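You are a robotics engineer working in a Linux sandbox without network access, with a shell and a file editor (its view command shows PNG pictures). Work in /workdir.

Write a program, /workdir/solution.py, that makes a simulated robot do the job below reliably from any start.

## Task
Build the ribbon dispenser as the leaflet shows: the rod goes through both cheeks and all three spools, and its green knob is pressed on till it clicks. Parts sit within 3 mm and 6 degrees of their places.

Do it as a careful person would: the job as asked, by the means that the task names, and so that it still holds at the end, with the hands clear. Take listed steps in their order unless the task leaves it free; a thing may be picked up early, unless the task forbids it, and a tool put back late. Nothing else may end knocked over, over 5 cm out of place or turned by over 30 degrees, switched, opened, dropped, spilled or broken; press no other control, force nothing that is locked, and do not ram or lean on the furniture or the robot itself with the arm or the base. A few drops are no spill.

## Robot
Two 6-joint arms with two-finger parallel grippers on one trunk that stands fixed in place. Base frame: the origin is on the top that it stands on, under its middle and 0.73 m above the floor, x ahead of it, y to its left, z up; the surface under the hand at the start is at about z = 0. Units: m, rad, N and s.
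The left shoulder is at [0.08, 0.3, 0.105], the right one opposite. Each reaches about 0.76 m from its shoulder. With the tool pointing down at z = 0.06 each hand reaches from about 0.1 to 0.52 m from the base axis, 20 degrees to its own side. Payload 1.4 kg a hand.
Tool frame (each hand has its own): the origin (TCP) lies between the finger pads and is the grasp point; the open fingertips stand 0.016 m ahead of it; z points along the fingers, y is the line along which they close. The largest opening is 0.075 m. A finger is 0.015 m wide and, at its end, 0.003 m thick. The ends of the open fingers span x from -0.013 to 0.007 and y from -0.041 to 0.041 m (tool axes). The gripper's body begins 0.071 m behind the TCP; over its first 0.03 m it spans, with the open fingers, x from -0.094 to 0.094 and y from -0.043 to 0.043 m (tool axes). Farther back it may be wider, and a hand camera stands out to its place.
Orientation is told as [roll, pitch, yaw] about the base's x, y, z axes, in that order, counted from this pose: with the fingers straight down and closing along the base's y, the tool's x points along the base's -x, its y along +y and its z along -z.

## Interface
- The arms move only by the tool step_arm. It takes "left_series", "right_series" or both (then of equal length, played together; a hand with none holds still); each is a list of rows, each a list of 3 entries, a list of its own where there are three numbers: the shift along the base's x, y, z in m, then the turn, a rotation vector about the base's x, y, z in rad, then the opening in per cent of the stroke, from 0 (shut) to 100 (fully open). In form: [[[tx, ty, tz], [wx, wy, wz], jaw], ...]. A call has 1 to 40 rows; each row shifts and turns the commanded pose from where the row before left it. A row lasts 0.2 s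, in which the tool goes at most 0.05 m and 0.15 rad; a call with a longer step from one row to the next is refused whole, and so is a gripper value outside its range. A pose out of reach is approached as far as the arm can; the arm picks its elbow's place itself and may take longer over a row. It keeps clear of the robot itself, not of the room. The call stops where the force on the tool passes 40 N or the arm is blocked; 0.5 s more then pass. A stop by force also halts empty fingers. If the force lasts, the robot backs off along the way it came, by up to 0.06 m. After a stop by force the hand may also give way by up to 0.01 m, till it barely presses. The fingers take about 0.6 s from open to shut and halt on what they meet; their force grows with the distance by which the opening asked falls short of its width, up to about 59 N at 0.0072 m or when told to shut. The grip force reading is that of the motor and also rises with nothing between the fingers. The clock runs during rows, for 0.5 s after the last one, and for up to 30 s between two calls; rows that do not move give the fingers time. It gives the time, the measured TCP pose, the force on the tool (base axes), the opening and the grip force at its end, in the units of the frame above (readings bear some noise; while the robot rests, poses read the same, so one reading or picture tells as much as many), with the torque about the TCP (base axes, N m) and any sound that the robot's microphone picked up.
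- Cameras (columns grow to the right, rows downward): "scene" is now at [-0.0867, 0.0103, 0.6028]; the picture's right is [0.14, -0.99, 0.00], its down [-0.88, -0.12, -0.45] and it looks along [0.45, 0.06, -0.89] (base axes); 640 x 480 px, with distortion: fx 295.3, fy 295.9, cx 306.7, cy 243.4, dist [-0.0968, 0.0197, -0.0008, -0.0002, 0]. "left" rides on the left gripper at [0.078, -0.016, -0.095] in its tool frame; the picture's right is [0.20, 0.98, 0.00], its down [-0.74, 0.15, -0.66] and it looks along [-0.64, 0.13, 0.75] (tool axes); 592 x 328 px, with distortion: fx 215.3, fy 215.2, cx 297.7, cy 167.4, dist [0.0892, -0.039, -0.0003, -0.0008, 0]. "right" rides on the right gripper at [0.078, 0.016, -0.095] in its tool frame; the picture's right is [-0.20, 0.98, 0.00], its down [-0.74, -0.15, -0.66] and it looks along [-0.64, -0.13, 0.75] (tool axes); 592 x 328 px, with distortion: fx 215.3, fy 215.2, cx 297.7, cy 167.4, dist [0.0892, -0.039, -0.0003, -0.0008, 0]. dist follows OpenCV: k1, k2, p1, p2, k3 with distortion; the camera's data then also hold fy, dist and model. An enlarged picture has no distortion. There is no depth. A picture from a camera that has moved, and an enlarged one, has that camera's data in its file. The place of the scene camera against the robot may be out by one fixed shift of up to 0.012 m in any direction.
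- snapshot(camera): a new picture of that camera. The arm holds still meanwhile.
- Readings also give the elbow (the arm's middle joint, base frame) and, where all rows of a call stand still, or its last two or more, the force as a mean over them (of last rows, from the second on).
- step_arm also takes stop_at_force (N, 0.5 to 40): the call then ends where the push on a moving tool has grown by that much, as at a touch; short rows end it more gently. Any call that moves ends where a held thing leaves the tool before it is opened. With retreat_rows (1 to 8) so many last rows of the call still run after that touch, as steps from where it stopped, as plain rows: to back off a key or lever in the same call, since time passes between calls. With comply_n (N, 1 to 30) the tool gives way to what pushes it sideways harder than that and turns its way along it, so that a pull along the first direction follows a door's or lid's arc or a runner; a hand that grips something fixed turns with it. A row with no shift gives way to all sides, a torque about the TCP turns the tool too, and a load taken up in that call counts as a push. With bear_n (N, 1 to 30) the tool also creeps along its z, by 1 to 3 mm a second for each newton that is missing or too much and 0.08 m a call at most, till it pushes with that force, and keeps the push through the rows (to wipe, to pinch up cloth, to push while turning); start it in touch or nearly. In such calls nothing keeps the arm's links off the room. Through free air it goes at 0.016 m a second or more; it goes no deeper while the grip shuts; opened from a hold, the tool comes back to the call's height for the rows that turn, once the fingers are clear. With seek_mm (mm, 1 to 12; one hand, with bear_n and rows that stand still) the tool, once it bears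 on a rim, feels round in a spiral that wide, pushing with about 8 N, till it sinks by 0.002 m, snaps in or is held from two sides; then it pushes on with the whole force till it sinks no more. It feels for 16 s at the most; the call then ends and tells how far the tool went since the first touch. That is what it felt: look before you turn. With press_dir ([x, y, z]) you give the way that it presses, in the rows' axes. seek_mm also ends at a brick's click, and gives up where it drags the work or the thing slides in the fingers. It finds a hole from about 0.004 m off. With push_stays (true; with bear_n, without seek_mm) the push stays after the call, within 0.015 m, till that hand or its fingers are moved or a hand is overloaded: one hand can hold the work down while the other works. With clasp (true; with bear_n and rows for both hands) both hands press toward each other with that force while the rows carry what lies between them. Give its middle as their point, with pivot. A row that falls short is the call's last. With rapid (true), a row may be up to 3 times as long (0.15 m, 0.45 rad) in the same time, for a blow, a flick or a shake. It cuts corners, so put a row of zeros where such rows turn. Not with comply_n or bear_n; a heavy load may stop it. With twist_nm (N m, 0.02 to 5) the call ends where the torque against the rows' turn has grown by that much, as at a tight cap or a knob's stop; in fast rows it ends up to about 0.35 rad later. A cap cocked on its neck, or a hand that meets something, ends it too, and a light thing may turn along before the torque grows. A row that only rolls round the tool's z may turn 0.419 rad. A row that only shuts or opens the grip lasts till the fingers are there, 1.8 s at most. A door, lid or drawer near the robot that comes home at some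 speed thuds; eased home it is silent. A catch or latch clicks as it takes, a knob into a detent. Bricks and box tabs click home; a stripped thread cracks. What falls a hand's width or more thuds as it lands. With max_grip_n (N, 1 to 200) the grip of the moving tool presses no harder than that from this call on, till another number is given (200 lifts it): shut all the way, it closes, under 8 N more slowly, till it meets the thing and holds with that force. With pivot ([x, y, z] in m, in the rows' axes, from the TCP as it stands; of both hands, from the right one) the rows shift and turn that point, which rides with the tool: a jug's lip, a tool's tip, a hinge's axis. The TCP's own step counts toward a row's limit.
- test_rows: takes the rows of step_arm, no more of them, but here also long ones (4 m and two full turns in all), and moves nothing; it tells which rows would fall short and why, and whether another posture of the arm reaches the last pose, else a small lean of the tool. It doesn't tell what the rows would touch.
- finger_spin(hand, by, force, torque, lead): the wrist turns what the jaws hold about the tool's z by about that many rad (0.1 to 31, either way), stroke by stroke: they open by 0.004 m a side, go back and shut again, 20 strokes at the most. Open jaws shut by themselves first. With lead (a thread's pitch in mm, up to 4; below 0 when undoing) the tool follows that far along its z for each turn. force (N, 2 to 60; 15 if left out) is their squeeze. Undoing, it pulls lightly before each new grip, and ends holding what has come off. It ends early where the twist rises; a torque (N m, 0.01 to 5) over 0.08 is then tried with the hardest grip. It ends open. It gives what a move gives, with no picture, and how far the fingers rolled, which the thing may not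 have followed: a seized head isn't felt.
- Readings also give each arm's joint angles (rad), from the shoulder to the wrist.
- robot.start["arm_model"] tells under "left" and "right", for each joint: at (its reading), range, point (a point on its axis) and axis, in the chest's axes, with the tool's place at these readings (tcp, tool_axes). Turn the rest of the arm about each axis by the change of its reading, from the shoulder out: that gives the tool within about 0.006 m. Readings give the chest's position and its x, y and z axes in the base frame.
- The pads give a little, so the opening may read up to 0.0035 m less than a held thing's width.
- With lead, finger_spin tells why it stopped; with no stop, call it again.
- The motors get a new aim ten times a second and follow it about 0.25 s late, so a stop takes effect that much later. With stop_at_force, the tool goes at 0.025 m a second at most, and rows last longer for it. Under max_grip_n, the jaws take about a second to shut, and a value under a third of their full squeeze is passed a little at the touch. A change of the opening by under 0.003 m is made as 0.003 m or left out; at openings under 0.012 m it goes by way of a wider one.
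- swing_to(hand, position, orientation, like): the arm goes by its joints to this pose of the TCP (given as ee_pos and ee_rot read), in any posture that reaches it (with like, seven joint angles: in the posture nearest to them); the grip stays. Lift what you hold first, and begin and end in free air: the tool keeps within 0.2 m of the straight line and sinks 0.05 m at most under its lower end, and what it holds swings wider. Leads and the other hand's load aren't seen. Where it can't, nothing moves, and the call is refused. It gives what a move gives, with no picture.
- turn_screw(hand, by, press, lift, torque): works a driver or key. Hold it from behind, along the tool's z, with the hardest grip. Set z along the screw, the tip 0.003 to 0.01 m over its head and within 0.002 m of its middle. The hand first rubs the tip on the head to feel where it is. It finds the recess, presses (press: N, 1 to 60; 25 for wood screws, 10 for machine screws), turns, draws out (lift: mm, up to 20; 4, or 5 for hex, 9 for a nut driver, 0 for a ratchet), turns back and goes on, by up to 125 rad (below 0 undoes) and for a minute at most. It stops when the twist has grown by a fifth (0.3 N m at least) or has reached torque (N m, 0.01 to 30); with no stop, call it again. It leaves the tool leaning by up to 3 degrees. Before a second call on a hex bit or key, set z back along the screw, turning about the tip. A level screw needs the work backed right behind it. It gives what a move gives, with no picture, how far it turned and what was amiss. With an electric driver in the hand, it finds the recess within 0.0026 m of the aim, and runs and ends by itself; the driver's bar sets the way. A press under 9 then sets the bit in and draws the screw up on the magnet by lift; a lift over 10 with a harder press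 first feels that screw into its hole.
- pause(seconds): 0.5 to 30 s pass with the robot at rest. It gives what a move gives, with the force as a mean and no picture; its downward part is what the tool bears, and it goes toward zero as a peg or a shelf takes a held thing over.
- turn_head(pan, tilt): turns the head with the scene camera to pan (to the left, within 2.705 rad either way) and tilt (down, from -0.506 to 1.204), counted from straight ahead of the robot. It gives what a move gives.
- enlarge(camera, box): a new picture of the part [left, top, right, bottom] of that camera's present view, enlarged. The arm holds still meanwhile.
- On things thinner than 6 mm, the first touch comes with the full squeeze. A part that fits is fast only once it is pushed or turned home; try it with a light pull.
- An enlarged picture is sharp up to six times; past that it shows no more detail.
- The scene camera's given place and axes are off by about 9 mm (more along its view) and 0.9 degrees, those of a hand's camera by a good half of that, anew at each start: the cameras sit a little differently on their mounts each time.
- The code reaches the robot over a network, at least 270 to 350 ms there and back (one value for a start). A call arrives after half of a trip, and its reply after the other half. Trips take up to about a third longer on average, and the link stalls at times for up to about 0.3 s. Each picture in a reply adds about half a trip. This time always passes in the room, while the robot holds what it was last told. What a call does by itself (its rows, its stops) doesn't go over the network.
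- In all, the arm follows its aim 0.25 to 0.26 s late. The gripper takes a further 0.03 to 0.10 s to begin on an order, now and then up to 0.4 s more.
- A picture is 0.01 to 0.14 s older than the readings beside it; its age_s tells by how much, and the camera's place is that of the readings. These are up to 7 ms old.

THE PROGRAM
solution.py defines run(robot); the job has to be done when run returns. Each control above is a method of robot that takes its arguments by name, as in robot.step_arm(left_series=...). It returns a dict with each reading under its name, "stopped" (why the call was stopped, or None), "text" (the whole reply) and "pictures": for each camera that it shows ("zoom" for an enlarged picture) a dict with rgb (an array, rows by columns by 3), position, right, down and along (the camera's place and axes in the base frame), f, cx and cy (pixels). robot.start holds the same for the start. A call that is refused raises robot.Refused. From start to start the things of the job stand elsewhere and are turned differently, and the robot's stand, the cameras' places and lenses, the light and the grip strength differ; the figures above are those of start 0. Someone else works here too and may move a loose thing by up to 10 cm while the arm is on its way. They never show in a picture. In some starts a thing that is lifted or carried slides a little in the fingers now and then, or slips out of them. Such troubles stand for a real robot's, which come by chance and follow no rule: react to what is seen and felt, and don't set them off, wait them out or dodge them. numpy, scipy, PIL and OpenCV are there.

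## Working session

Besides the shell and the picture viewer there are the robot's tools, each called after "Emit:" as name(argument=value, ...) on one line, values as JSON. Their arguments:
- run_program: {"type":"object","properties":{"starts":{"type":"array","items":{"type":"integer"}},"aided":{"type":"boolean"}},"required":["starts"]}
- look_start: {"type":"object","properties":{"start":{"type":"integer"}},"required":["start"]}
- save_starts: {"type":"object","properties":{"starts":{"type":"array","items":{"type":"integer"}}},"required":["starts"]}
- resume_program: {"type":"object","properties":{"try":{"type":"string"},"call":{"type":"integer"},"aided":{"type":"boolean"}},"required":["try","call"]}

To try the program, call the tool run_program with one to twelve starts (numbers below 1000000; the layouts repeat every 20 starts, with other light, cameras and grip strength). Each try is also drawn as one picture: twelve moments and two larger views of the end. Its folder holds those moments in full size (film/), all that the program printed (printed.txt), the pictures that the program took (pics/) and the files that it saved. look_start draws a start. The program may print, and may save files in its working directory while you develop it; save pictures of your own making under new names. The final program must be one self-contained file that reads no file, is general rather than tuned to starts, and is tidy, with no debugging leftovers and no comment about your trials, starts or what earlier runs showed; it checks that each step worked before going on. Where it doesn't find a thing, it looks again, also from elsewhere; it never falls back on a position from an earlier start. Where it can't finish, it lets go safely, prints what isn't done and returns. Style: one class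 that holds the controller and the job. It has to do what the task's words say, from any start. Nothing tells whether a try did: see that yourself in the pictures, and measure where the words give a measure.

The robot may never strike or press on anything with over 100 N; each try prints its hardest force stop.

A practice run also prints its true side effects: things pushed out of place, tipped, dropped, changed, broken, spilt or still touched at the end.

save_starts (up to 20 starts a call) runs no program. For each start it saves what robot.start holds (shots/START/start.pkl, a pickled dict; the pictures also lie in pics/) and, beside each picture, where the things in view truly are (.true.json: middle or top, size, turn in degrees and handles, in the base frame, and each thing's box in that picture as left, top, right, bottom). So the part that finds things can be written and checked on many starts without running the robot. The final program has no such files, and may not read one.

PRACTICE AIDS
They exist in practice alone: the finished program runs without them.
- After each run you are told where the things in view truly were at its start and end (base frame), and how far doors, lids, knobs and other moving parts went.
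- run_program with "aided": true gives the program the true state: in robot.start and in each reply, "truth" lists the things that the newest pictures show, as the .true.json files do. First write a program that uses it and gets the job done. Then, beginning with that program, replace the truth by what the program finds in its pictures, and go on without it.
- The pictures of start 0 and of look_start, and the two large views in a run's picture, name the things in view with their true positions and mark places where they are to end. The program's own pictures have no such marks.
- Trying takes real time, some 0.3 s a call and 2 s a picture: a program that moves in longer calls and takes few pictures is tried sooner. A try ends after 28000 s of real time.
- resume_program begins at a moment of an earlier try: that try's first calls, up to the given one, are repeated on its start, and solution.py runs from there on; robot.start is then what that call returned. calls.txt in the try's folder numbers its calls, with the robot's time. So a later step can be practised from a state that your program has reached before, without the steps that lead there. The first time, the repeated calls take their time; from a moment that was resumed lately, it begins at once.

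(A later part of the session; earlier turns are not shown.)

Emit:
run_program(starts=[2], aided=true)

```text
start 2: the program crashed; ended at 4 s after 9 calls; force stops 0; side effects: none; picture: runs/002_start2/film.png
truly, at the start (base frame, m): dispenser base middle [0.239, 0.089, 0.018], turned 20.0 degrees; red ribbon spool middle [0.387, 0.17, 0.036], turned 92.0 degrees; yellow ribbon spool middle [0.383, 0.286, 0.036], turned 92.0 degrees; blue ribbon spool middle [0.385, 0.23, 0.036], turned 92.0 degrees; dispenser cheek middle [0.242, 0.229, 0.037], turned 22.0 degrees; dispenser cheek middle [0.29, 0.249, 0.037], turned 22.0 degrees; dispenser rod middle [0.338, -0.146, 0.023], turned -94.0 degrees; end knob middle [0.299, -0.067, 0.022], turned 89.0 degrees; spool rest middle [0.385, 0.226, 0.009], turned -88.0 degrees; letter l type block middle [0.331, 0.414, 0.012], turned -77.0 degrees; slotted rack middle [0.266, 0.239, 0.008], turned -68.0 degrees; rod rest middle [0.314, -0.14, 0.012], turned -98.0 degrees; letter a type block middle [0.309, 0.483, 0.012], turned -73.0 degrees; dispenser leaflet middle [0.556, 0.045, 0.133], turned -86.0 degrees; letter u type block middle [0.357, 0.584, 0.012], turned -159.0 degrees; letter h type block middle [0.36, 0.674, 0.012], turned -95.0 degrees
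truly, at the end (base frame, m): dispenser base middle [0.239, 0.089, 0.018], turned 20.0 degrees; red ribbon spool middle [0.387, 0.17, 0.036], turned 92.0 degrees; yellow ribbon spool middle [0.383, 0.286, 0.036], turned 92.0 degrees; blue ribbon spool middle [0.385, 0.23, 0.036], turned 92.0 degrees; dispenser cheek middle [0.242, 0.229, 0.037], turned 22.0 degrees; dispenser cheek middle [0.29, 0.249, 0.037], turned 22.0 degrees; dispenser rod middle [0.338, -0.146, 0.023], turned -94.0 degrees; end knob middle [0.299, -0.067, 0.022], turned 89.0 degrees; spool rest middle [0.385, 0.226, 0.009], turned -88.0 degrees; letter l type block middle [0.331, 0.414, 0.012], turned -77.0 degrees; slotted rack middle [0.266, 0.239, 0.008], turned -68.0 degrees; rod rest middle [0.314, -0.14, 0.012], turned -98.0 degrees; letter a type block middle [0.309, 0.483, 0.012], turned -73.0 degrees; dispenser leaflet middle [0.556, 0.045, 0.133], turned -86.0 degrees; letter u type block middle [0.357, 0.584, 0.012], turned -159.0 degrees; letter h type block middle [0.36, 0.674, 0.012], turned -95.0 degrees
['dispenser base', 'red ribbon spool', 'yellow ribbon spool', 'blue ribbon spool', 'dispenser cheek', 'dispenser cheek', 'dispenser rod', 'end knob', 'spool rest', 'letter l type block', 'slotted rack', 'rod rest', 'letter a type block', 'dispenser leaflet', 'letter u type block', 'letter h type block']
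4.74 times; it has an f, cx and cy of its own
{'position': array([-0.0788,  0.0059,  0.6094]), 'right': array([ 0.0726, -0.9974,  0.    ]), 'down': array([-0.8494, -0.0619, -0.5241]), 'along': array([ 0.5228,  0.0381, -0.8516]), 'f': 1818.0, 'cx': 36.7, 'cy': 718.4, 'age_s': 0.031, 'rgb': (480, 640, 3)}
Traceback (most recent call last):
  File "solution.py", line 18, in run
    print(r['t'])
          ~^^^^^
KeyError: 't'
```

```bash
cd /workdir; ls runs/002_start2 runs/002_start2/pics; cat runs/002_start2/calls.txt; python3 -c "
import cv2,numpy as np,glob
f=sorted(glob.glob('runs/002_start2/pics/*zoom*.png'))
ims=[cv2.resize(cv2.imread(x),(640,480)) for x in f]
cv2.imwrite('my/a.png',np.vstack([np.hstack(ims[:2]),np.hstack(ims[2:4])]))
cv2.imwrite('my/b.png',np.vstack([np.hstack([ims[4],ims[5]]),np.hstack(ims[7:9])]))
"
```

```text
runs/002_start2:
calls.txt
film
film.png
pics
printed.txt
solution.py

runs/002_start2/pics:
000_left.json
000_left.png
000_right.json
000_right.png
000_scene.json
000_scene.png
001_zoom.json
001_zoom.png
002_zoom.json
002_zoom.png
003_zoom.json
003_zoom.png
004_zoom.json
004_zoom.png
005_zoom.json
005_zoom.png
006_zoom.json
006_zoom.png
007_zoom.json
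007_zoom.png
008_zoom.json
008_zoom.png
009_zoom.json
009_zoom.png
1 0.2 s enlarge
2 0.7 s enlarge
3 1.2 s enlarge
4 1.6 s enlarge
5 2.1 s enlarge
6 2.6 s enlarge
7 3.1 s enlarge
8 3.5 s enlarge
9 4.0 s enlarge
```

View /workdir/my/a.png

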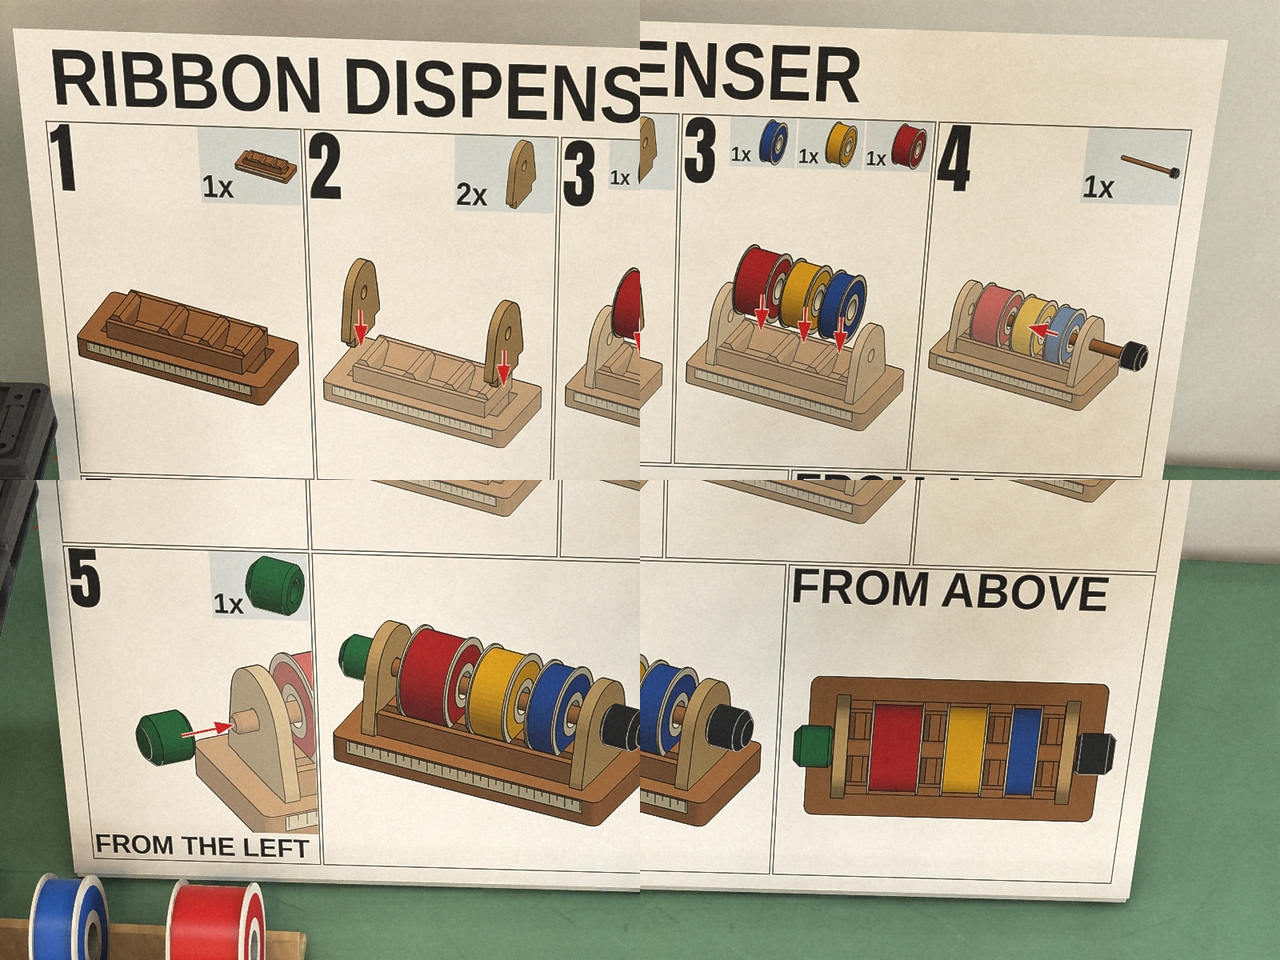

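View /workdir/my/b.png

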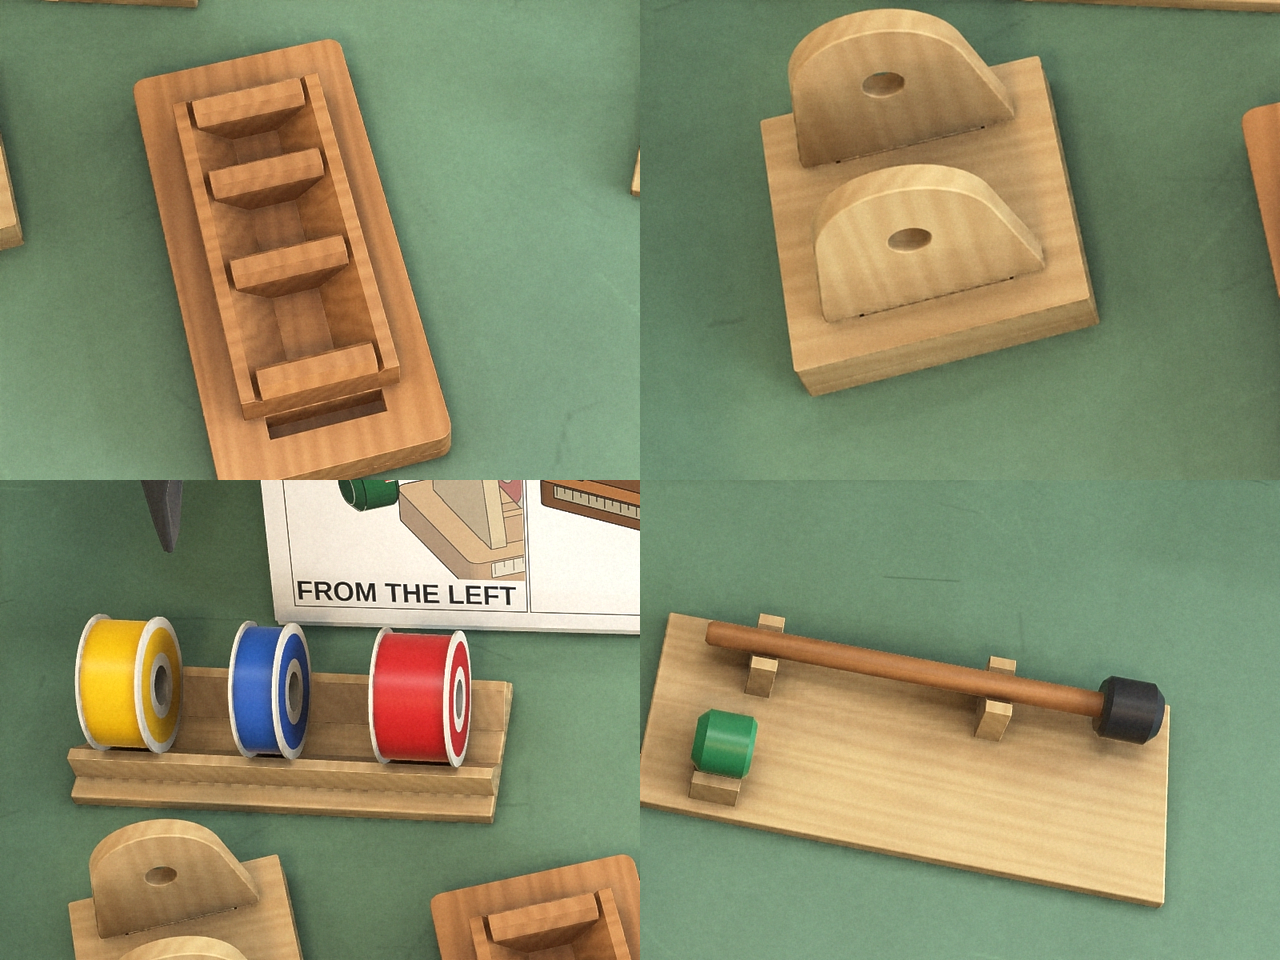

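```bash
cd /workdir; cat > solution.py <<'EOF'
import numpy as np, cv2, pickle, os
np.set_printoptions(precision=4,suppress=True,linewidth=200)
def run(robot):
    s=robot.start
    print(os.getcwd())
    log=[]
    cmd=np.zeros(3); p0=np.array(s['right_ee_pos'])
    def mv(d,w=(0,0,0),n=1,still=0,**k):
        nonlocal cmd
        rows=[[list(np.array(d)/n),list(np.array(w)/n),100]]*n+[[[0,0,0],[0,0,0],100]]*still
        r=robot.step_arm(right_series=rows,**k)
        cmd=cmd+d
        print('d',np.array(d)*1000,'t',r['t'],'off',(np.array(r['right_ee_pos'])-p0-cmd)*1000,'rot',r['right_ee_rot'],'F',r['right_ft_force'],r['right_joint angles'],list(r['pictures']),r['stopped'])
        return r
    r=mv([0,0,0]); print(r['text']); print([k for k in r])
    mv([0,0,0])
    mv([-.1,.1,0.03],n=5)
    mv([0,0,0]); mv([0,0,0])
    for ax in range(3):
        for sg in (1,-1):
            for i in range(6):
                d=np.zeros(3); d[ax]=sg*.002
                mv(d)
    print(robot.test_rows(right_series=[[[0,.4,0],[0,0,0],100],[[0,.1,0],[0,0,0],100]]))
    r=robot.pause(seconds=1); print(r['text'])
EOF
```

```text
(no output)
```

Emit:
run_program(starts=[2])

```text
start 2: the program ran to its end; ended at 45 s after 43 calls; force stops 0; side effects: none; picture: runs/003_start2/film.png
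truly, at the start (base frame, m): dispenser base middle [0.239, 0.089, 0.018], turned 20.0 degrees; red ribbon spool middle [0.387, 0.17, 0.036], turned 92.0 degrees; yellow ribbon spool middle [0.383, 0.286, 0.036], turned 92.0 degrees; blue ribbon spool middle [0.385, 0.23, 0.036], turned 92.0 degrees; dispenser cheek middle [0.242, 0.229, 0.037], turned 22.0 degrees; dispenser cheek middle [0.29, 0.249, 0.037], turned 22.0 degrees; dispenser rod middle [0.338, -0.146, 0.023], turned -94.0 degrees; end knob middle [0.299, -0.067, 0.022], turned 89.0 degrees; spool rest middle [0.385, 0.226, 0.009], turned -88.0 degrees; letter l type block middle [0.331, 0.414, 0.012], turned -77.0 degrees; slotted rack middle [0.266, 0.239, 0.008], turned -68.0 degrees; rod rest middle [0.314, -0.14, 0.012], turned -98.0 degrees; letter a type block middle [0.309, 0.483, 0.012], turned -73.0 degrees; dispenser leaflet middle [0.556, 0.045, 0.133], turned -86.0 degrees; letter u type block middle [0.357, 0.584, 0.012], turned -159.0 degrees; letter h type block middle [0.36, 0.674, 0.012], turned -95.0 degrees
truly, at the end (base frame, m): dispenser base middle [0.239, 0.089, 0.018], turned 20.0 degrees; red ribbon spool middle [0.387, 0.17, 0.036], turned 92.0 degrees; yellow ribbon spool middle [0.383, 0.286, 0.036], turned 92.0 degrees; blue ribbon spool middle [0.385, 0.23, 0.036], turned 92.0 degrees; dispenser cheek middle [0.242, 0.229, 0.037], turned 22.0 degrees; dispenser cheek middle [0.29, 0.249, 0.037], turned 22.0 degrees; dispenser rod middle [0.338, -0.146, 0.023], turned -94.0 degrees; end knob middle [0.299, -0.067, 0.022], turned 89.0 degrees; spool rest middle [0.385, 0.226, 0.009], turned -88.0 degrees; rod rest middle [0.314, -0.14, 0.012], turned -98.0 degrees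; letter l type block middle [0.331, 0.414, 0.012], turned -77.0 degrees; slotted rack middle [0.266, 0.239, 0.008], turned -68.0 degrees; letter a type block middle [0.309, 0.483, 0.012], turned -73.0 degrees; dispenser leaflet middle [0.556, 0.045, 0.133], turned -86.0 degrees; letter u type block middle [0.357, 0.584, 0.012], turned -159.0 degrees; letter h type block middle [0.36, 0.674, 0.012], turned -95.0 degrees
1] [0.349, 0.131, 0.0, 1.569, 1.47, 1.56, 0.351] [] None
d [0. 0. 2.] t 34.2 off [-0.1  0.  -1.4] rot [0.0, 0.031, -0.004] F [-1.1, 0.1, -1.5] [0.347, 0.131, 0.0, 1.56, 1.478, 1.56, 0.349] [] None
d [0. 0. 2.] t 35.2 off [ 0.  -0.1 -1.4] rot [0.0, 0.03, -0.002] F [-0.6, -0.8, -0.4] [0.347, 0.131, 0.0, 1.552, 1.487, 1.56, 0.349] [] None
d [0. 0. 2.] t 36.2 off [-0.3  0.1 -1.7] rot [0.0, 0.03, -0.002] F [-1.2, 0.4, -1.2] [0.347, 0.131, 0.0, 1.545, 1.494, 1.56, 0.349] [] None
d [ 0.  0. -2.] t 37.3 off [-0.1  0.2  0.2] rot [0.0, 0.03, -0.002] F [0.2, 0.2, -0.6] [0.347, 0.131, 0.0, 1.545, 1.492, 1.56, 0.349] [] None
d [ 0.  0. -2.] t 38.3 off [0.1 0.2 1.4] rot [0.0, 0.03, -0.002] F [0.5, 0.5, 0.9] [0.347, 0.131, 0.0, 1.55, 1.489, 1.56, 0.349] [] None
d [ 0.  0. -2.] t 39.3 off [ 0.1 -0.1  1.2] rot [0.0, 0.03, -0.002] F [0.7, 0.8, 1.8] [0.347, 0.131, 0.0, 1.557, 1.482, 1.56, 0.349] [] None
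d [ 0.  0. -2.] t 40.4 off [-0.1  0.7  1.3] rot [0.0, 0.03, 0.0] F [3.3, 1.2, 1.9] [0.351, 0.131, 0.0, 1.566, 1.473, 1.56, 0.351] [] None
d [ 0.  0. -2.] t 41.4 off [0.  0.  0.5] rot [0.0, 0.033, -0.001] F [0.5, 0.5, 0.9] [0.347, 0.131, 0.0, 1.576, 1.466, 1.56, 0.349] [] None
d [ 0.  0. -2.] t 42.5 off [-0.2  0.   0.7] rot [0.0, 0.033, -0.001] F [1.7, 0.4, 0.3] [0.347, 0.131, 0.0, 1.585, 1.457, 1.56, 0.349] [] None
{'stopped': None, 'text': 'right hand would fall short: row 1, 2 (row 1: joint 4 at its end (1 is at the shoulder); short by 0.249 m and 0.0 rad; no clear posture reaches the last pose from here)', 'right hand would fall short': 'row 1, 2 (row 1: joint 4 at its end (1 is at the shoulder); short by 0.249 m and 0.0 rad; no clear posture reaches the last pose from here)', 'pictures': {}}
t: 44.6
left_ee_pos: [0.3969, 0.2964, 0.1161]
left_ee_rot: [-0.005, 0.014, 0.0]
left_ft_force: [0.9, -0.6, 0.3]
left_mean force: [-0.19, 0.06, -0.25]
left_moment: [-0.04, -0.02, 0.02]
left_finger_gap: 0.0749
left_grasp_force: 0.1
left_joint angles: [0.007, 0.44, 0.0, 1.325, 1.393, 1.566, 0.007]
left_elbow: [0.1918, 0.299, 0.3438]
right_ee_pos: [0.2955, -0.1968, 0.1521]
right_ee_rot: [-0.002, 0.033, -0.001]
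right_ft_force: [1.1, 0.1, 1.1]
right_mean force: [0.99, 0.3, 0.36]
right_moment: [-0.03, 0.03, 0.0]
right_finger_gap: 0.0749
right_grasp_force: 0.0
right_joint angles: [0.347, 0.131, 0.0, 1.585, 1.457, 1.56, 0.349]
right_elbow: [0.1109, -0.2811, 0.3669]
chest position: [0.0, -0.0, 0.105]
chest axes: [[1.0, 0.0, 0.0], [0.0, 1.0, 0.0], [0.0, 0.0, 1.0]]
head pan, tilt: [0.073, 1.019]
```

```bash
cd /workdir; cut -c1-220 runs/003_start2/printed.txt | head -62 | sed 's/\[\] None//' | grep -v '^left_'
```

```text
/workdir/runs/003_start2
d [0 0 0] t 0.9 off [0.  0.3 0. ] rot [0.002, 0.03, -0.002] F [0.4, 0.7, -0.5] [0.007, 0.452, 0.0, 1.288, 1.431, 1.567, 0.009] 
t: 0.9
right_ee_pos: [0.3957, -0.2965, 0.1214]
right_ee_rot: [0.002, 0.03, -0.002]
right_ft_force: [0.4, 0.7, -0.5]
right_mean force: [-0.03, -0.03, 0.18]
right_moment: [-0.01, 0.01, 0.01]
right_finger_gap: 0.0749
right_grasp_force: 0.0
right_joint angles: [0.007, 0.452, 0.0, 1.288, 1.431, 1.567, 0.009]
right_elbow: [0.195, -0.2989, 0.3429]
right joints allow a turn about the tool's z of: [2.094, -2.094]
chest position: [0.0, -0.0, 0.105]
chest axes: [[1.0, 0.0, 0.0], [0.0, 1.0, 0.0], [0.0, 0.0, 1.0]]
head pan, tilt: [0.073, 1.019]
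['stopped', 'text', 't', 'left_ee_pos', 'left_ee_rot', 'left_ft_force', 'left_mean force', 'left_moment', 'left_finger_gap', 'left_grasp_force', 'left_joint angles', 'left_elbow', 'right_ee_pos', 'right_ee_rot', 'right_f
d [0 0 0] t 1.9 off [0.  0.3 0. ] rot [0.002, 0.03, -0.002] F [0.4, -0.1, 0.0] [0.007, 0.452, 0.0, 1.288, 1.431, 1.567, 0.009] 
d [-100.  100.   30.] t 3.8 off [ 3.  -0.6 -0.3] rot [0.002, 0.026, 0.0] F [4.0, 0.5, 2.1] [0.344, 0.133, 0.0, 1.585, 1.447, 1.56, 0.342] 
d [0 0 0] t 4.8 off [ 1.6 -0.8 -0.4] rot [0.002, 0.028, 0.002] F [1.2, -0.8, -0.3] [0.344, 0.129, 0.0, 1.588, 1.449, 1.56, 0.342] 
d [0 0 0] t 5.8 off [ 1.6 -0.8 -0.4] rot [0.002, 0.028, 0.002] F [1.7, 0.6, 0.1] [0.344, 0.129, 0.0, 1.588, 1.449, 1.56, 0.342] 
d [2. 0. 0.] t 6.8 off [-0.5 -1.3 -0.3] rot [0.002, 0.03, 0.0] F [-1.1, 0.3, -0.1] [0.342, 0.131, 0.0, 1.588, 1.45, 1.56, 0.342] 
d [2. 0. 0.] t 7.8 off [-0.8 -0.8 -0.2] rot [0.002, 0.028, 0.0] F [-1.4, -1.6, -0.3] [0.342, 0.134, 0.0, 1.583, 1.449, 1.56, 0.342] 
d [2. 0. 0.] t 8.8 off [-1.1 -0.4 -0.7] rot [0.001, 0.028, -0.002] F [-2.3, -0.8, -1.2] [0.34, 0.143, 0.0, 1.574, 1.45, 1.56, 0.342] 
d [2. 0. 0.] t 9.9 off [-1.1 -0.4 -1. ] rot [0.001, 0.028, -0.002] F [-1.6, 0.3, -1.2] [0.339, 0.152, 0.0, 1.567, 1.45, 1.56, 0.34] 
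d [2. 0. 0.] t 10.9 off [-1.7  0.3 -0.1] rot [0.001, 0.028, -0.002] F [-1.9, -0.3, -0.7] [0.339, 0.157, 0.0, 1.557, 1.454, 1.56, 0.34] 
d [2. 0. 0.] t 11.9 off [-1.4  0.2 -0.1] rot [0.001, 0.028, -0.002] F [-2.6, -0.7, -2.1] [0.337, 0.166, 0.0, 1.546, 1.456, 1.56, 0.337] 
d [-2.  0.  0.] t 12.9 off [1.2 0.2 0.4] rot [0.002, 0.026, -0.002] F [0.3, 0.4, -0.4] [0.337, 0.166, 0.0, 1.543, 1.457, 1.56, 0.337] 
d [-2.  0.  0.] t 13.9 off [ 0.9  0.1 -1. ] rot [0.0, 0.033, 0.0] F [1.8, 0.9, 0.8] [0.337, 0.162, 0.0, 1.555, 1.456, 1.56, 0.337] 
d [-2.  0.  0.] t 14.9 off [ 1.3 -0.2  0. ] rot [0.0, 0.029, 0.002] F [2.7, 0.3, 0.8] [0.339, 0.155, 0.0, 1.559, 1.457, 1.56, 0.339] 
d [-2.  0.  0.] t 16.0 off [ 0.7 -0.9 -0.7] rot [0.0, 0.033, 0.001] F [2.2, 0.8, 0.8] [0.339, 0.147, 0.0, 1.573, 1.456, 1.56, 0.339] 
d [-2.  0.  0.] t 17.0 off [ 1.4 -1.2 -0.1] rot [0.0, 0.033, 0.0] F [2.9, 0.2, 2.1] [0.34, 0.141, 0.0, 1.576, 1.456, 1.56, 0.34] 
d [-2.  0.  0.] t 18.0 off [ 1.2 -1.6 -0.2] rot [0.0, 0.033, 0.0] F [2.5, 0.0, 0.9] [0.34, 0.133, 0.0, 1.585, 1.456, 1.56, 0.34] 
d [0. 2. 0.] t 19.0 off [ 0.6 -1.7 -0.4] rot [0.0, 0.033, 0.0] F [1.8, 0.8, 0.3] [0.347, 0.133, 0.0, 1.587, 1.454, 1.56, 0.347] 
d [0. 2. 0.] t 20.0 off [-0.1 -1.7 -0.2] rot [-0.002, 0.035, -0.002] F [-0.6, 0.4, -0.8] [0.354, 0.133, 0.0, 1.587, 1.454, 1.56, 0.356] 
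d [0. 2. 0.] t 21.0 off [-0.9 -2.  -0.6] rot [0.0, 0.033, -0.002] F [0.9, -0.2, -0.2] [0.361, 0.133, 0.0, 1.587, 1.454, 1.56, 0.363] 
d [0. 2. 0.] t 22.0 off [-0.8 -2.2  0.5] rot [0.0, 0.029, 0.0] F [-0.4, -1.0, -1.7] [0.367, 0.133, 0.0, 1.581, 1.454, 1.56, 0.367] 
d [0. 2. 0.] t 23.1 off [-1.1 -2.   0.3] rot [0.0, 0.029, 0.0] F [-0.9, -0.4, -1.0] [0.374, 0.136, 0.0, 1.58, 1.454, 1.56, 0.374] 
d [0. 2. 0.] t 24.1 off [-0.9 -1.5  0.3] rot [0.0, 0.032, -0.002] F [-1.8, -0.9, -1.3] [0.38, 0.14, 0.0, 1.576, 1.454, 1.559, 0.382] 
d [ 0. -2.  0.] t 25.1 off [-0.7 -0.1  0.4] rot [0.0, 0.03, -0.003] F [-0.4, 0.3, -0.1] [0.379, 0.14, 0.0, 1.578, 1.454, 1.559, 0.38] 
d [ 0. -2.  0.] t 26.1 off [-0.2  0.7  0.2] rot [0.0, 0.03, -0.003] F [0.9, 1.5, -0.2] [0.374, 0.138, 0.0, 1.578, 1.454, 1.56, 0.377] 
d [ 0. -2.  0.] t 27.1 off [0.1 0.9 0.3] rot [0.0, 0.03, -0.001] F [0.1, 0.5, -0.1] [0.368, 0.138, 0.0, 1.578, 1.454, 1.56, 0.37] 
d [ 0. -2.  0.] t 28.1 off [ 0.3  1.1 -0.1] rot [0.0, 0.032, -0.001] F [1.2, 1.4, 2.0] [0.363, 0.138, 0.0, 1.581, 1.454, 1.56, 0.365] 
d [ 0. -2.  0.] t 29.1 off [ 0.8  0.5 -0.5] rot [-0.002, 0.034, -0.003] F [1.8, 0.4, 0.9] [0.354, 0.138, 0.0, 1.583, 1.454, 1.56, 0.358] 
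d [ 0. -2.  0.] t 30.2 off [ 0.7  0.7 -0.3] rot [0.0, 0.034, -0.003] F [-1.1, -0.8, -1.6] [0.349, 0.133, 0.0, 1.587, 1.454, 1.56, 0.353] 
d [0. 0. 2.] t 31.2 off [ 0.2  0.2 -1.8] rot [0.0, 0.034, -0.003] F [-0.2, 0.7, -0.5] [0.347, 0.131, 0.0, 1.587, 1.456, 1.56, 0.351] 
d [0. 0. 2.] t 32.2 off [-0.3  0.2 -2.6] rot [-0.002, 0.034, -0.003] F [-0.5, 0.1, -0.9] [0.349, 0.131, 0.0, 1.581, 1.461, 1.56, 0.351] 
d [0. 0. 2.] t 33.2 off [ 0.3  0.5 -1.7] rot [0.0, 0.03, -0.003] F [-1.0, 0.7, 0.1] [0.349, 0.131, 0.0, 1.569, 1.47, 1.56, 0.351] 
d [0. 0. 2.] t 34.2 off [-0.1  0.  -1.4] rot [0.0, 0.031, -0.004] F [-1.1, 0.1, -1.5] [0.347, 0.131, 0.0, 1.56, 1.478, 1.56, 0.349] 
d [0. 0. 2.] t 35.2 off [ 0.  -0.1 -1.4] rot [0.0, 0.03, -0.002] F [-0.6, -0.8, -0.4] [0.347, 0.131, 0.0, 1.552, 1.487, 1.56, 0.349] 
d [0. 0. 2.] t 36.2 off [-0.3  0.1 -1.7] rot [0.0, 0.03, -0.002] F [-1.2, 0.4, -1.2] [0.347, 0.131, 0.0, 1.545, 1.494, 1.56, 0.349] 
d [ 0.  0. -2.] t 37.3 off [-0.1  0.2  0.2] rot [0.0, 0.03, -0.002] F [0.2, 0.2, -0.6] [0.347, 0.131, 0.0, 1.545, 1.492, 1.56, 0.349] 
d [ 0.  0. -2.] t 38.3 off [0.1 0.2 1.4] rot [0.0, 0.03, -0.002] F [0.5, 0.5, 0.9] [0.347, 0.131, 0.0, 1.55, 1.489, 1.56, 0.349] 
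```

```bash
cd /workdir; mkdir -p dev; cat > dev/kin.py <<'EOF'
import numpy as np, pickle
from scipy.spatial.transform import Rotation as Rot
DOWN=np.diag([-1.,1,-1])
def rot(v): return Rot.from_rotvec(v).as_matrix()
def logr(R): return Rot.from_matrix(R).as_rotvec()
class Arm:
    def __init__(s,m,chest=(0,0,.105)):
        k=[0,1,3,4,5,6]
        s.q0=np.array(m['at'])[k]; s.lim=np.array(m['range'])[k]
        s.pt=np.array(m['point'])[k]+chest; s.ax=np.array(m['axis'])[k]; s.ax/=np.linalg.norm(s.ax,axis=1)[:,None]
        s.tcp=np.array(m['tcp'])+chest; s.R0=Rot.from_matrix(np.array(m['tool_axes']).T).as_matrix()
    def fk(s,q):
        R=np.eye(3); t=np.zeros(3); P=[];A=[]
        for i in range(6):
            P.append(R@s.pt[i]+t); A.append(R@s.ax[i])
            Ri=rot(s.ax[i]*(q[i]-s.q0[i]))
            t=t+R@(s.pt[i]-Ri@s.pt[i]); R=R@Ri
        p=R@s.tcp+t
        P=np.array(P);A=np.array(A)
        J=np.vstack([np.cross(A,p-P).T,A.T])
        return p,R@s.R0,J,P
    def ik(s,p,R,q=None):
        if q is None:
            q=s.q0.copy(); a=np.arctan2(p[1]-s.pt[0,1],p[0]-s.pt[0,0]); q[0]=a*s.ax[0,2]
            _,Rq,_,_=s.fk(q); q[5]+=logr(R@Rq.T)[2]*s.ax[5,2]
        for it in range(40):
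            pp,RR,J,_=s.fk(q)
            e=np.r_[p-pp,logr(R@RR.T)]
            if np.abs(e).max()<1e-5: return q,(np.minimum(q-s.lim[:,0],s.lim[:,1]-q))
            d=np.linalg.solve(J.T@J+1e-5*np.eye(6),J.T@e)
            q=q+d*min(1,.4/np.abs(d).max())
        return q,-np.ones(6)
if __name__=='__main__':
    np.set_printoptions(precision=3,suppress=True,linewidth=200)
    d=pickle.load(open('/workdir/shots/2/start.pkl','rb'))
    A=Arm(d['arm_model']['right'])
    print(A.fk(np.array([0.347, 0.131, 1.585, 1.457, 1.56, 0.349]))[:2])
    print(np.linalg.norm(np.diff(np.vstack([A.pt,A.tcp]),axis=0),axis=1))
    for tilt in (-10,0,10,20,30,45):
        print('tilt',tilt)
        for z in (.02,.05,.08,.11,.14,.17,.2,.25):
            ok=[]
            for r in np.arange(.04,.75,.01):
                q,m=A.ik(np.array([.06+r,-.3,z]),rot([0,-np.radians(tilt),0])@DOWN)
                if m.min()>0.02: ok.append(r)
            print('  z',z,(round(min(ok),2),round(max(ok),2)) if ok else None,end='')
        print()
EOF
python3 dev/kin.py | sed 's/np.float64//g'
```

```text
(array([ 0.296, -0.197,  0.152]), array([[-0.999,  0.002, -0.033],
       [ 0.002,  1.   , -0.001],
       [ 0.033, -0.001, -0.999]]))
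[0.046 0.264 0.252 0.084 0.053 0.138]
tilt -10
  z 0.02 ((0.04), (0.41))  z 0.05 ((0.04), (0.38))  z 0.08 ((0.04), (0.35))  z 0.11 ((0.06), (0.31))  z 0.14 ((0.15), (0.22))  z 0.17 None  z 0.2 None  z 0.25 None
tilt 0
  z 0.02 ((0.04), (0.46))  z 0.05 ((0.04), (0.44))  z 0.08 ((0.04), (0.42))  z 0.11 ((0.06), (0.39))  z 0.14 ((0.1), (0.35))  z 0.17 ((0.18), (0.27))  z 0.2 None  z 0.25 None
tilt 10
  z 0.02 ((0.04), (0.5))  z 0.05 ((0.04), (0.49))  z 0.08 ((0.04), (0.48))  z 0.11 ((0.05), (0.46))  z 0.14 ((0.08), (0.43))  z 0.17 ((0.11), (0.39))  z 0.2 ((0.18), (0.33))  z 0.25 None
tilt 20
  z 0.02 ((0.04), (0.55))  z 0.05 ((0.04), (0.54))  z 0.08 ((0.04), (0.52))  z 0.11 ((0.05), (0.51))  z 0.14 ((0.06), (0.49))  z 0.17 ((0.09), (0.47))  z 0.2 ((0.12), (0.44))  z 0.25 ((0.22), (0.33))
tilt 30
  z 0.02 ((0.06), (0.59))  z 0.05 ((0.04), (0.58))  z 0.08 ((0.04), (0.57))  z 0.11 ((0.04), (0.56))  z 0.14 ((0.05), (0.54))  z 0.17 ((0.07), (0.52))  z 0.2 ((0.09), (0.5))  z 0.25 ((0.14), (0.45))
tilt 45
  z 0.02 ((0.13), (0.66))  z 0.05 ((0.12), (0.65))  z 0.08 ((0.09), (0.64))  z 0.11 ((0.06), (0.63))  z 0.14 ((0.04), (0.61))  z 0.17 ((0.05), (0.6))  z 0.2 ((0.06), (0.58))  z 0.25 ((0.08), (0.54))
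```

```bash
cd /workdir; cat > dev/ctl.py <<'EOF'
import numpy as np, cv2, pickle, os, sys
from scipy.spatial.transform import Rotation as Rot
from kin import *
np.set_printoptions(precision=4,suppress=True,linewidth=200)
def toolR(yaw=0,tilt=0,roll=0):
    return rot([0,0,np.radians(yaw)])@rot([0,-np.radians(tilt),0])@rot([np.radians(roll),0,0])@DOWN
class Ctl:
    def __init__(s,robot):
        s.robot=robot; s.r=robot.start; s.jaw={'left':100,'right':100}; s.log=[]
        s.truth=robot.start.get('truth')
        s.scene=robot.start['pictures'].get('scene')
    def T(s,name,k=0): return [t for t in s.truth if t['name']==name][k]
    def pose(s,h): return np.array(s.r[h+'_ee_pos']),Rot.from_euler('xyz',s.r[h+'_ee_rot']).as_matrix()@DOWN
    def step(s,**k):
        s.r=s.robot.step_arm(**k)
        if s.r['stopped']: print('STOPPED',s.r['stopped'])
        return s.r
    def move(s,h,p=None,R=None,jaw=None,v=.03,w=.12,still=0,**k):
        p0,R0=s.pose(h)
        d=np.zeros(3) if p is None else np.array(p)-p0
        a=np.zeros(3) if R is None else logr(R@R0.T)
        if jaw is not None: s.jaw[h]=jaw
        n=int(max(1,np.ceil(np.linalg.norm(d)/v),np.ceil(np.linalg.norm(a)/w)))
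        rows=[[(d/n).tolist(),(a/n).tolist(),s.jaw[h]]]*n+[[[0,0,0],[0,0,0],s.jaw[h]]]*still
        for i in range(0,len(rows),40): s.step(**{h+'_series':rows[i:i+40]},**k)
        return s.r
    def rel(s,h,d,**k): return s.move(h,s.pose(h)[0]+d,**k)
    def snap(s,c,tag=''):
        r=s.robot.snapshot(camera=c); p=r['pictures'][c]
        if c=='scene': s.scene=p
        s.log.append(dict(tag=tag,cam=c,pic=p,r={k:v for k,v in s.r.items() if k not in('pictures',)},truth=r.get('truth')))
        if r.get('truth'): s.last_truth=r['truth']
        return p
    def zoom(s,c,box,tag=''):
        r=s.robot.enlarge(camera=c,box=[int(b) for b in box]); p=r['pictures']['zoom']
        s.log.append(dict(tag=tag,cam=c,zoom=1,pic=p,r={k:v for k,v in s.r.items() if k not in('pictures',)},truth=r.get('truth')))
        if r.get('truth'): s.last_truth=r['truth']
        return p
    def zoom_at(s,c,p,X,size,tag=''):
        u,v=proj(p,X); H,W=p['rgb'].shape[:2]
        hw=p['f']*size/2/((np.array(X)-p['position'])@p['along']); hw=min(hw,W/2-1); hh=hw*H/W
        u=np.clip(u,hw,W-hw); v=np.clip(v,hh,H-hh)
        return s.zoom(c,[u-hw,v-hh,u+hw,v+hh],tag)
    def save(s): pickle.dump(s.log,open('log.pkl','wb'))
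def proj(p, X):
    d=np.asarray(X)-p['position']; R=np.array([p['right'],p['down'],p['along']])
    uv,_=cv2.projectPoints((R@d).reshape(1,1,3),np.zeros(3),np.zeros(3),np.array([[p['f'],0,p['cx']],[0,p.get('fy',p['f']),p['cy']],[0,0,1]]),np.array(p.get('dist',np.zeros(5)),float))
    return uv.ravel()
EOF
cat > solution.py <<'EOF'
import sys; sys.path.insert(0,'/workdir/dev')
from ctl import *
def run(robot):
    c=Ctl(robot)
    B=np.array(c.T('dispenser base')['centre'])
    c.zoom_at('scene',c.scene,B,.25,'base')
    c.zoom_at('scene',c.scene,np.array(c.r['right_ee_pos'])+[0,0,.07],.3,'hand')
    def view(h,X,yaw,tilt,back,z,size,tag):
        R=toolR(yaw,tilt)
        p=np.array(X)+rot([0,0,np.radians(yaw)])@np.array([-back,0,0]); p[2]=z
        c.move(h,p,R); 
        print(tag,c.pose(h)[0]-p,logr(c.pose(h)[1]@R.T))
        pic=c.snap(h,tag); c.zoom_at(h,pic,X,size,tag)
    view('right',B,0,0,-.04,.10,.22,'base')
    view('right',B,60,0,0,.10,.22,'base')
    view('right',B,100,0,-.03,.08,.22,'base')
    c.zoom_at('scene',c.scene,c.pose('right')[0]+[0,0,.07],.3,'hand')
    view('right',B,20,10,.03,.08,.22,'base')
    view('right',B,-60,0,0.0,.08,.22,'base')
    K=np.array(c.T('end knob')['centre']); Rd=np.array(c.T('dispenser rod')['centre'])
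    view('right',K,0,0,0,.08,.1,'knob')
    view('right',K,70,10,0.03,.07,.1,'knob')
    view('right',K,-60,0,0.04,.07,.1,'knob')
    view('right',Rd,0,0,-0.02,.08,.22,'rod')
    view('right',Rd+[0,.08,0],0,0,0,.07,.08,'rod')
    view('right',Rd+[0,-.08,0],0,0,0,.07,.08,'rod')
    c.move('right',[.35,-.3,.12],toolR())
    C=np.array(c.T('dispenser cheek')['centre'])
    view('left',C,10,0,0.03,.11,.16,'cheek')
    view('left',C,-68,0,0.0,.11,.16,'cheek')
    S=np.array(c.T('blue ribbon spool')['centre'])
    view('left',S,0,0,0.0,.11,.2,'spool')
    view('left',S,-60,0,0.03,.11,.2,'spool')
    c.save()
EOF
```

```text
(no output)
```

Emit:
run_program(starts=[3], aided=true)

```text
start 3: the program ran to its end; ended at 61 s after 49 calls; force stops 0; side effects: none; picture: runs/004_start3/film.png
truly, at the start (base frame, m): dispenser base middle [0.186, 0.002, 0.018], turned 51.0 degrees; red ribbon spool middle [0.328, 0.166, 0.036], turned 83.0 degrees; yellow ribbon spool middle [0.342, 0.281, 0.036], turned 83.0 degrees; blue ribbon spool middle [0.335, 0.225, 0.036], turned 83.0 degrees; dispenser cheek middle [0.157, 0.181, 0.037], turned 4.0 degrees; dispenser cheek middle [0.209, 0.185, 0.037], turned 4.0 degrees; dispenser rod middle [0.383, -0.165, 0.023], turned -76.0 degrees; end knob middle [0.322, -0.102, 0.022], turned 107.0 degrees; spool rest middle [0.335, 0.221, 0.009], turned -97.0 degrees; rod rest middle [0.358, -0.167, 0.012], turned -79.0 degrees; letter l type block middle [0.263, 0.394, 0.012], turned -75.0 degrees; letter a type block middle [0.239, 0.463, 0.012], turned -71.0 degrees; slotted rack middle [0.183, 0.183, 0.008], turned -86.0 degrees; dispenser leaflet middle [0.524, 0.041, 0.133], turned -85.0 degrees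; letter t type block middle [0.159, 0.458, 0.012], turned -96.0 degrees; letter u type block middle [0.283, 0.566, 0.012], turned -157.0 degrees
truly, at the end (base frame, m): dispenser base middle [0.114, -0.048, 0.018], turned 50.0 degrees; red ribbon spool middle [0.328, 0.166, 0.036], turned 83.0 degrees; yellow ribbon spool middle [0.342, 0.281, 0.036], turned 83.0 degrees; blue ribbon spool middle [0.335, 0.225, 0.036], turned 83.0 degrees; dispenser cheek middle [0.157, 0.181, 0.037], turned 4.0 degrees; dispenser cheek middle [0.209, 0.185, 0.037], turned 4.0 degrees; dispenser rod middle [0.383, -0.165, 0.023], turned -76.0 degrees; end knob middle [0.322, -0.102, 0.022], turned 107.0 degrees; spool rest middle [0.335, 0.221, 0.009], turned -97.0 degrees; rod rest middle [0.358, -0.167, 0.012], turned -79.0 degrees; slotted rack middle [0.183, 0.183, 0.008], turned -86.0 degrees; letter l type block middle [0.263, 0.394, 0.012], turned -75.0 degrees; letter a type block middle [0.239, 0.463, 0.012], turned -71.0 degrees; dispenser leaflet middle [0.524, 0.041, 0.133], turned -85.0 degrees
base [-0.0007 -0.0011 -0.0003] [0.003 0.005 0.004]
base [ 0.0014  0.0019 -0.0005] [ 0.0033 -0.0043 -0.0162]
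base [-0.0003 -0.0014  0.0026] [ 0.0058 -0.004   0.0037]
base [-0.0011  0.0012 -0.0027] [0.0016 0.0097 0.0168]
base [ 0.0006  0.     -0.0002] [-0.0048 -0.0112  0.0572]
knob [-0.0022 -0.0005 -0.0004] [-0.005 -0.003 -0.011]
knob [ 0.0025 -0.0009  0.0002] [-0.0135 -0.0003 -0.0056]
knob [ 0.0024  0.0012 -0.0009] [-0.007  -0.0099  0.0082]
rod [-0.0009  0.0005  0.0012] [ 0.     0.001 -0.004]
rod [-0.0024 -0.002   0.0011] [ 0.002  0.004 -0.   ]
rod [ 0.0025  0.0038 -0.0025] [-0.004  0.005  0.003]
cheek [ 0.0009  0.     -0.0001] [-0.0046  0.0033 -0.0055]
cheek [-0.0006  0.0013 -0.0007] [-0.0003 -0.0045  0.0158]
spool [-0.0016  0.0003  0.0014] [ 0.003 -0.004 -0.017]
spool [ 0.0029 -0.0004 -0.0008] [0.0023 0.006  0.0172]
```

```bash
cd /workdir; cat > dev/mont.py <<'EOF'
import cv2,numpy as np,pickle,sys
def mont(ims,cols,out,w=None,labels=None):
    w=w or max(i.shape[1] for i in ims)
    ims=[cv2.resize(i,(w,int(round(i.shape[0]*w/i.shape[1]))),interpolation=cv2.INTER_AREA) for i in ims]
    if labels:
        for i,l in zip(ims,labels): cv2.putText(i,str(l),(4,18),0,.55,(255,0,255),2)
    rows=[]
    for k in range(0,len(ims),cols):
        r=ims[k:k+cols]; h=max(i.shape[0] for i in r)
        r=[np.pad(i,((0,h-i.shape[0]),(0,0),(0,0))) for i in r]; r+= [np.zeros_like(r[0])]*(cols-len(r))
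        rows.append(np.hstack(r))
    cv2.imwrite(out,np.vstack(rows)[:,:,::-1])
if __name__=='__main__':
    L=pickle.load(open(sys.argv[1]+'/log.pkl','rb'))
    idx=[int(a) for a in sys.argv[3].split(',')]
    mont([L[i]['pic']['rgb'] for i in idx],int(sys.argv[2]),'/workdir/my/a.png',int(sys.argv[4]) if len(sys.argv)>4 else None,[f"{i} {L[i]['tag']}" for i in idx])
EOF
python3 -c "
import pickle
L=pickle.load(open('runs/004_start3/log.pkl','rb'))
for i,l in enumerate(L): print(i,l['tag'],l['cam'],l.get('zoom'),l['pic']['rgb'].shape,round(l['pic']['f']),[t['centre'] for t in l['truth'] if t['name']=='dispenser base'])
" | head -16; python3 dev/mont.py runs/004_start3 3 0,1,8,2,4,6,9,11,13,15,17,19 500
```

```text
0 base scene 1 (480, 640, 3) 1628 [[0.186, 0.002, 0.018]]
1 hand scene 1 (480, 640, 3) 1100 [[0.186, 0.002, 0.018]]
2 base right None (328, 592, 3) 215 [[0.114, -0.048, 0.018]]
3 base right 1 (328, 592, 3) 450 [[0.114, -0.048, 0.018]]
4 base right None (328, 592, 3) 215 [[0.114, -0.048, 0.018]]
5 base right 1 (328, 592, 3) 512 [[0.114, -0.048, 0.018]]
6 base right None (328, 592, 3) 215 [[0.114, -0.048, 0.018]]
7 base right 1 (328, 592, 3) 432 [[0.114, -0.048, 0.018]]
8 hand scene 1 (480, 640, 3) 1105 [[0.114, -0.048, 0.018]]
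9 base right None (328, 592, 3) 215 [[0.114, -0.048, 0.018]]
10 base right 1 (328, 592, 3) 511 [[0.114, -0.048, 0.018]]
11 base right None (328, 592, 3) 215 [[0.114, -0.048, 0.018]]
12 base right 1 (328, 592, 3) 476 [[0.114, -0.048, 0.018]]
13 knob right None (328, 592, 3) 215 [[0.114, -0.048, 0.018]]
14 knob right 1 (328, 592, 3) 1020 [[0.114, -0.048, 0.018]]
15 knob right None (328, 592, 3) 215 [[0.114, -0.048, 0.018]]
```

View /workdir/my/a.png

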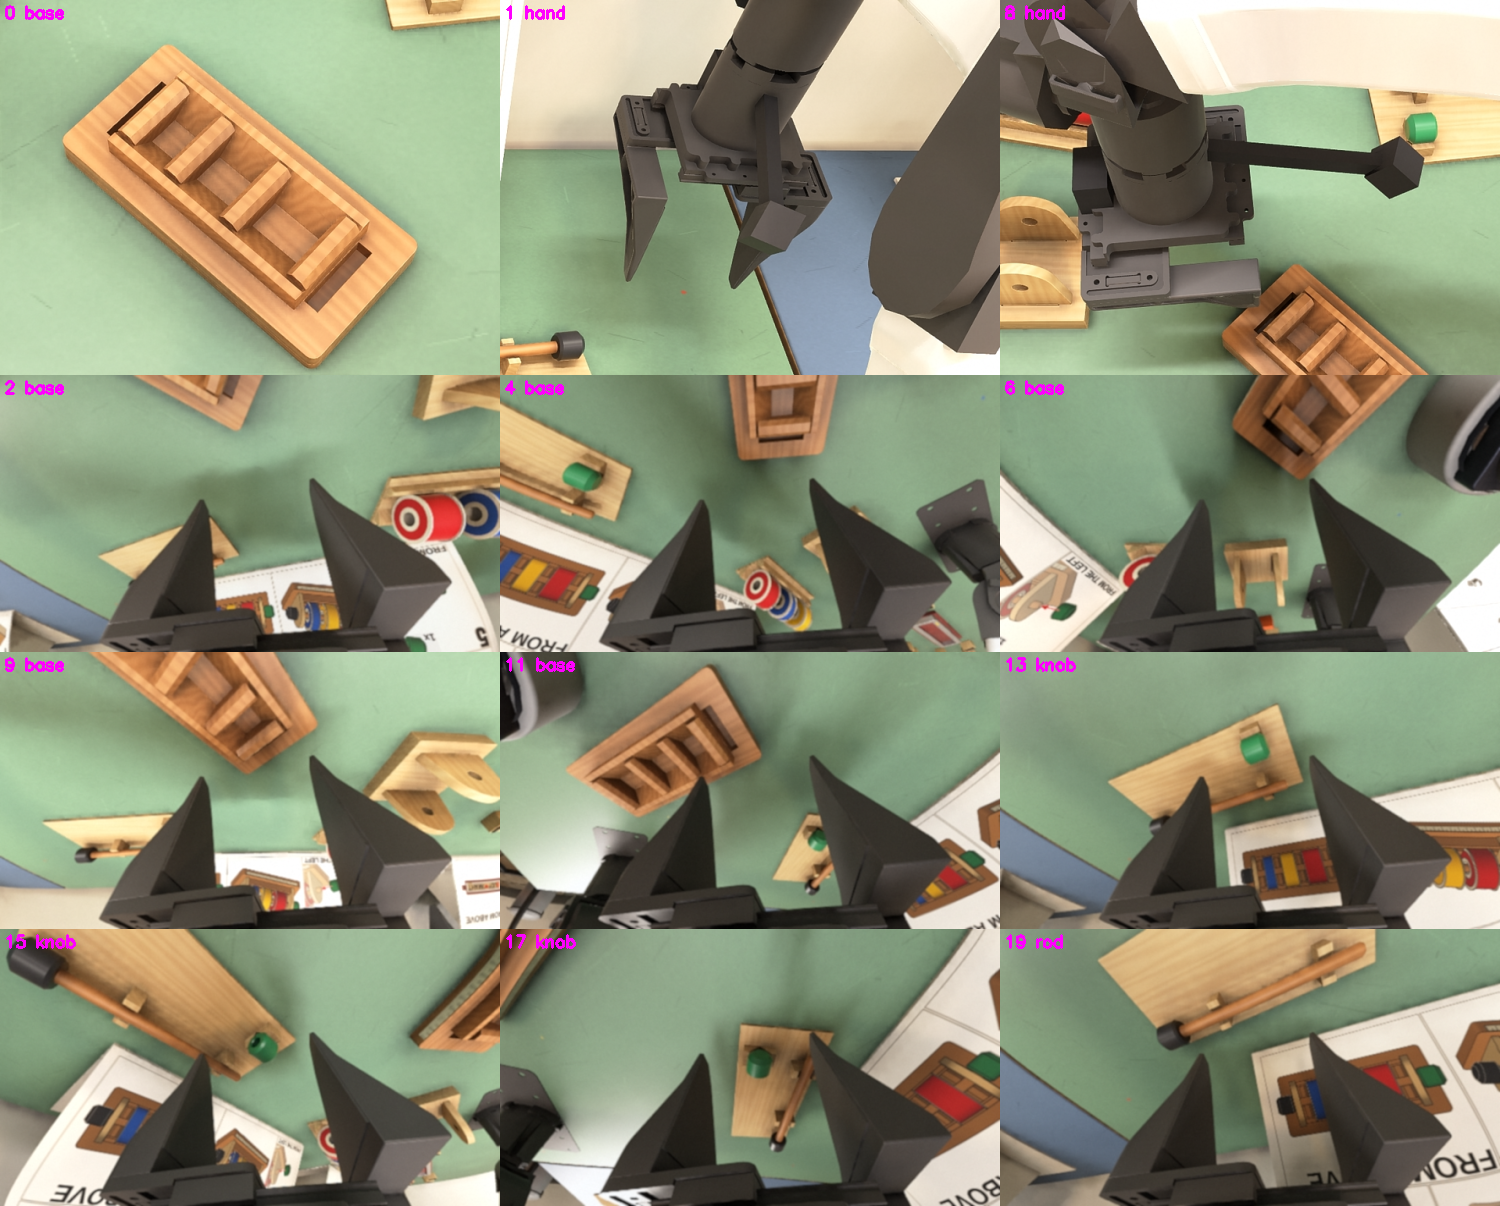

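```bash
cd /workdir; python3 dev/mont.py runs/004_start3 2 16,18,22,24,26,28,30,32 592
```

```text
(no output)
```

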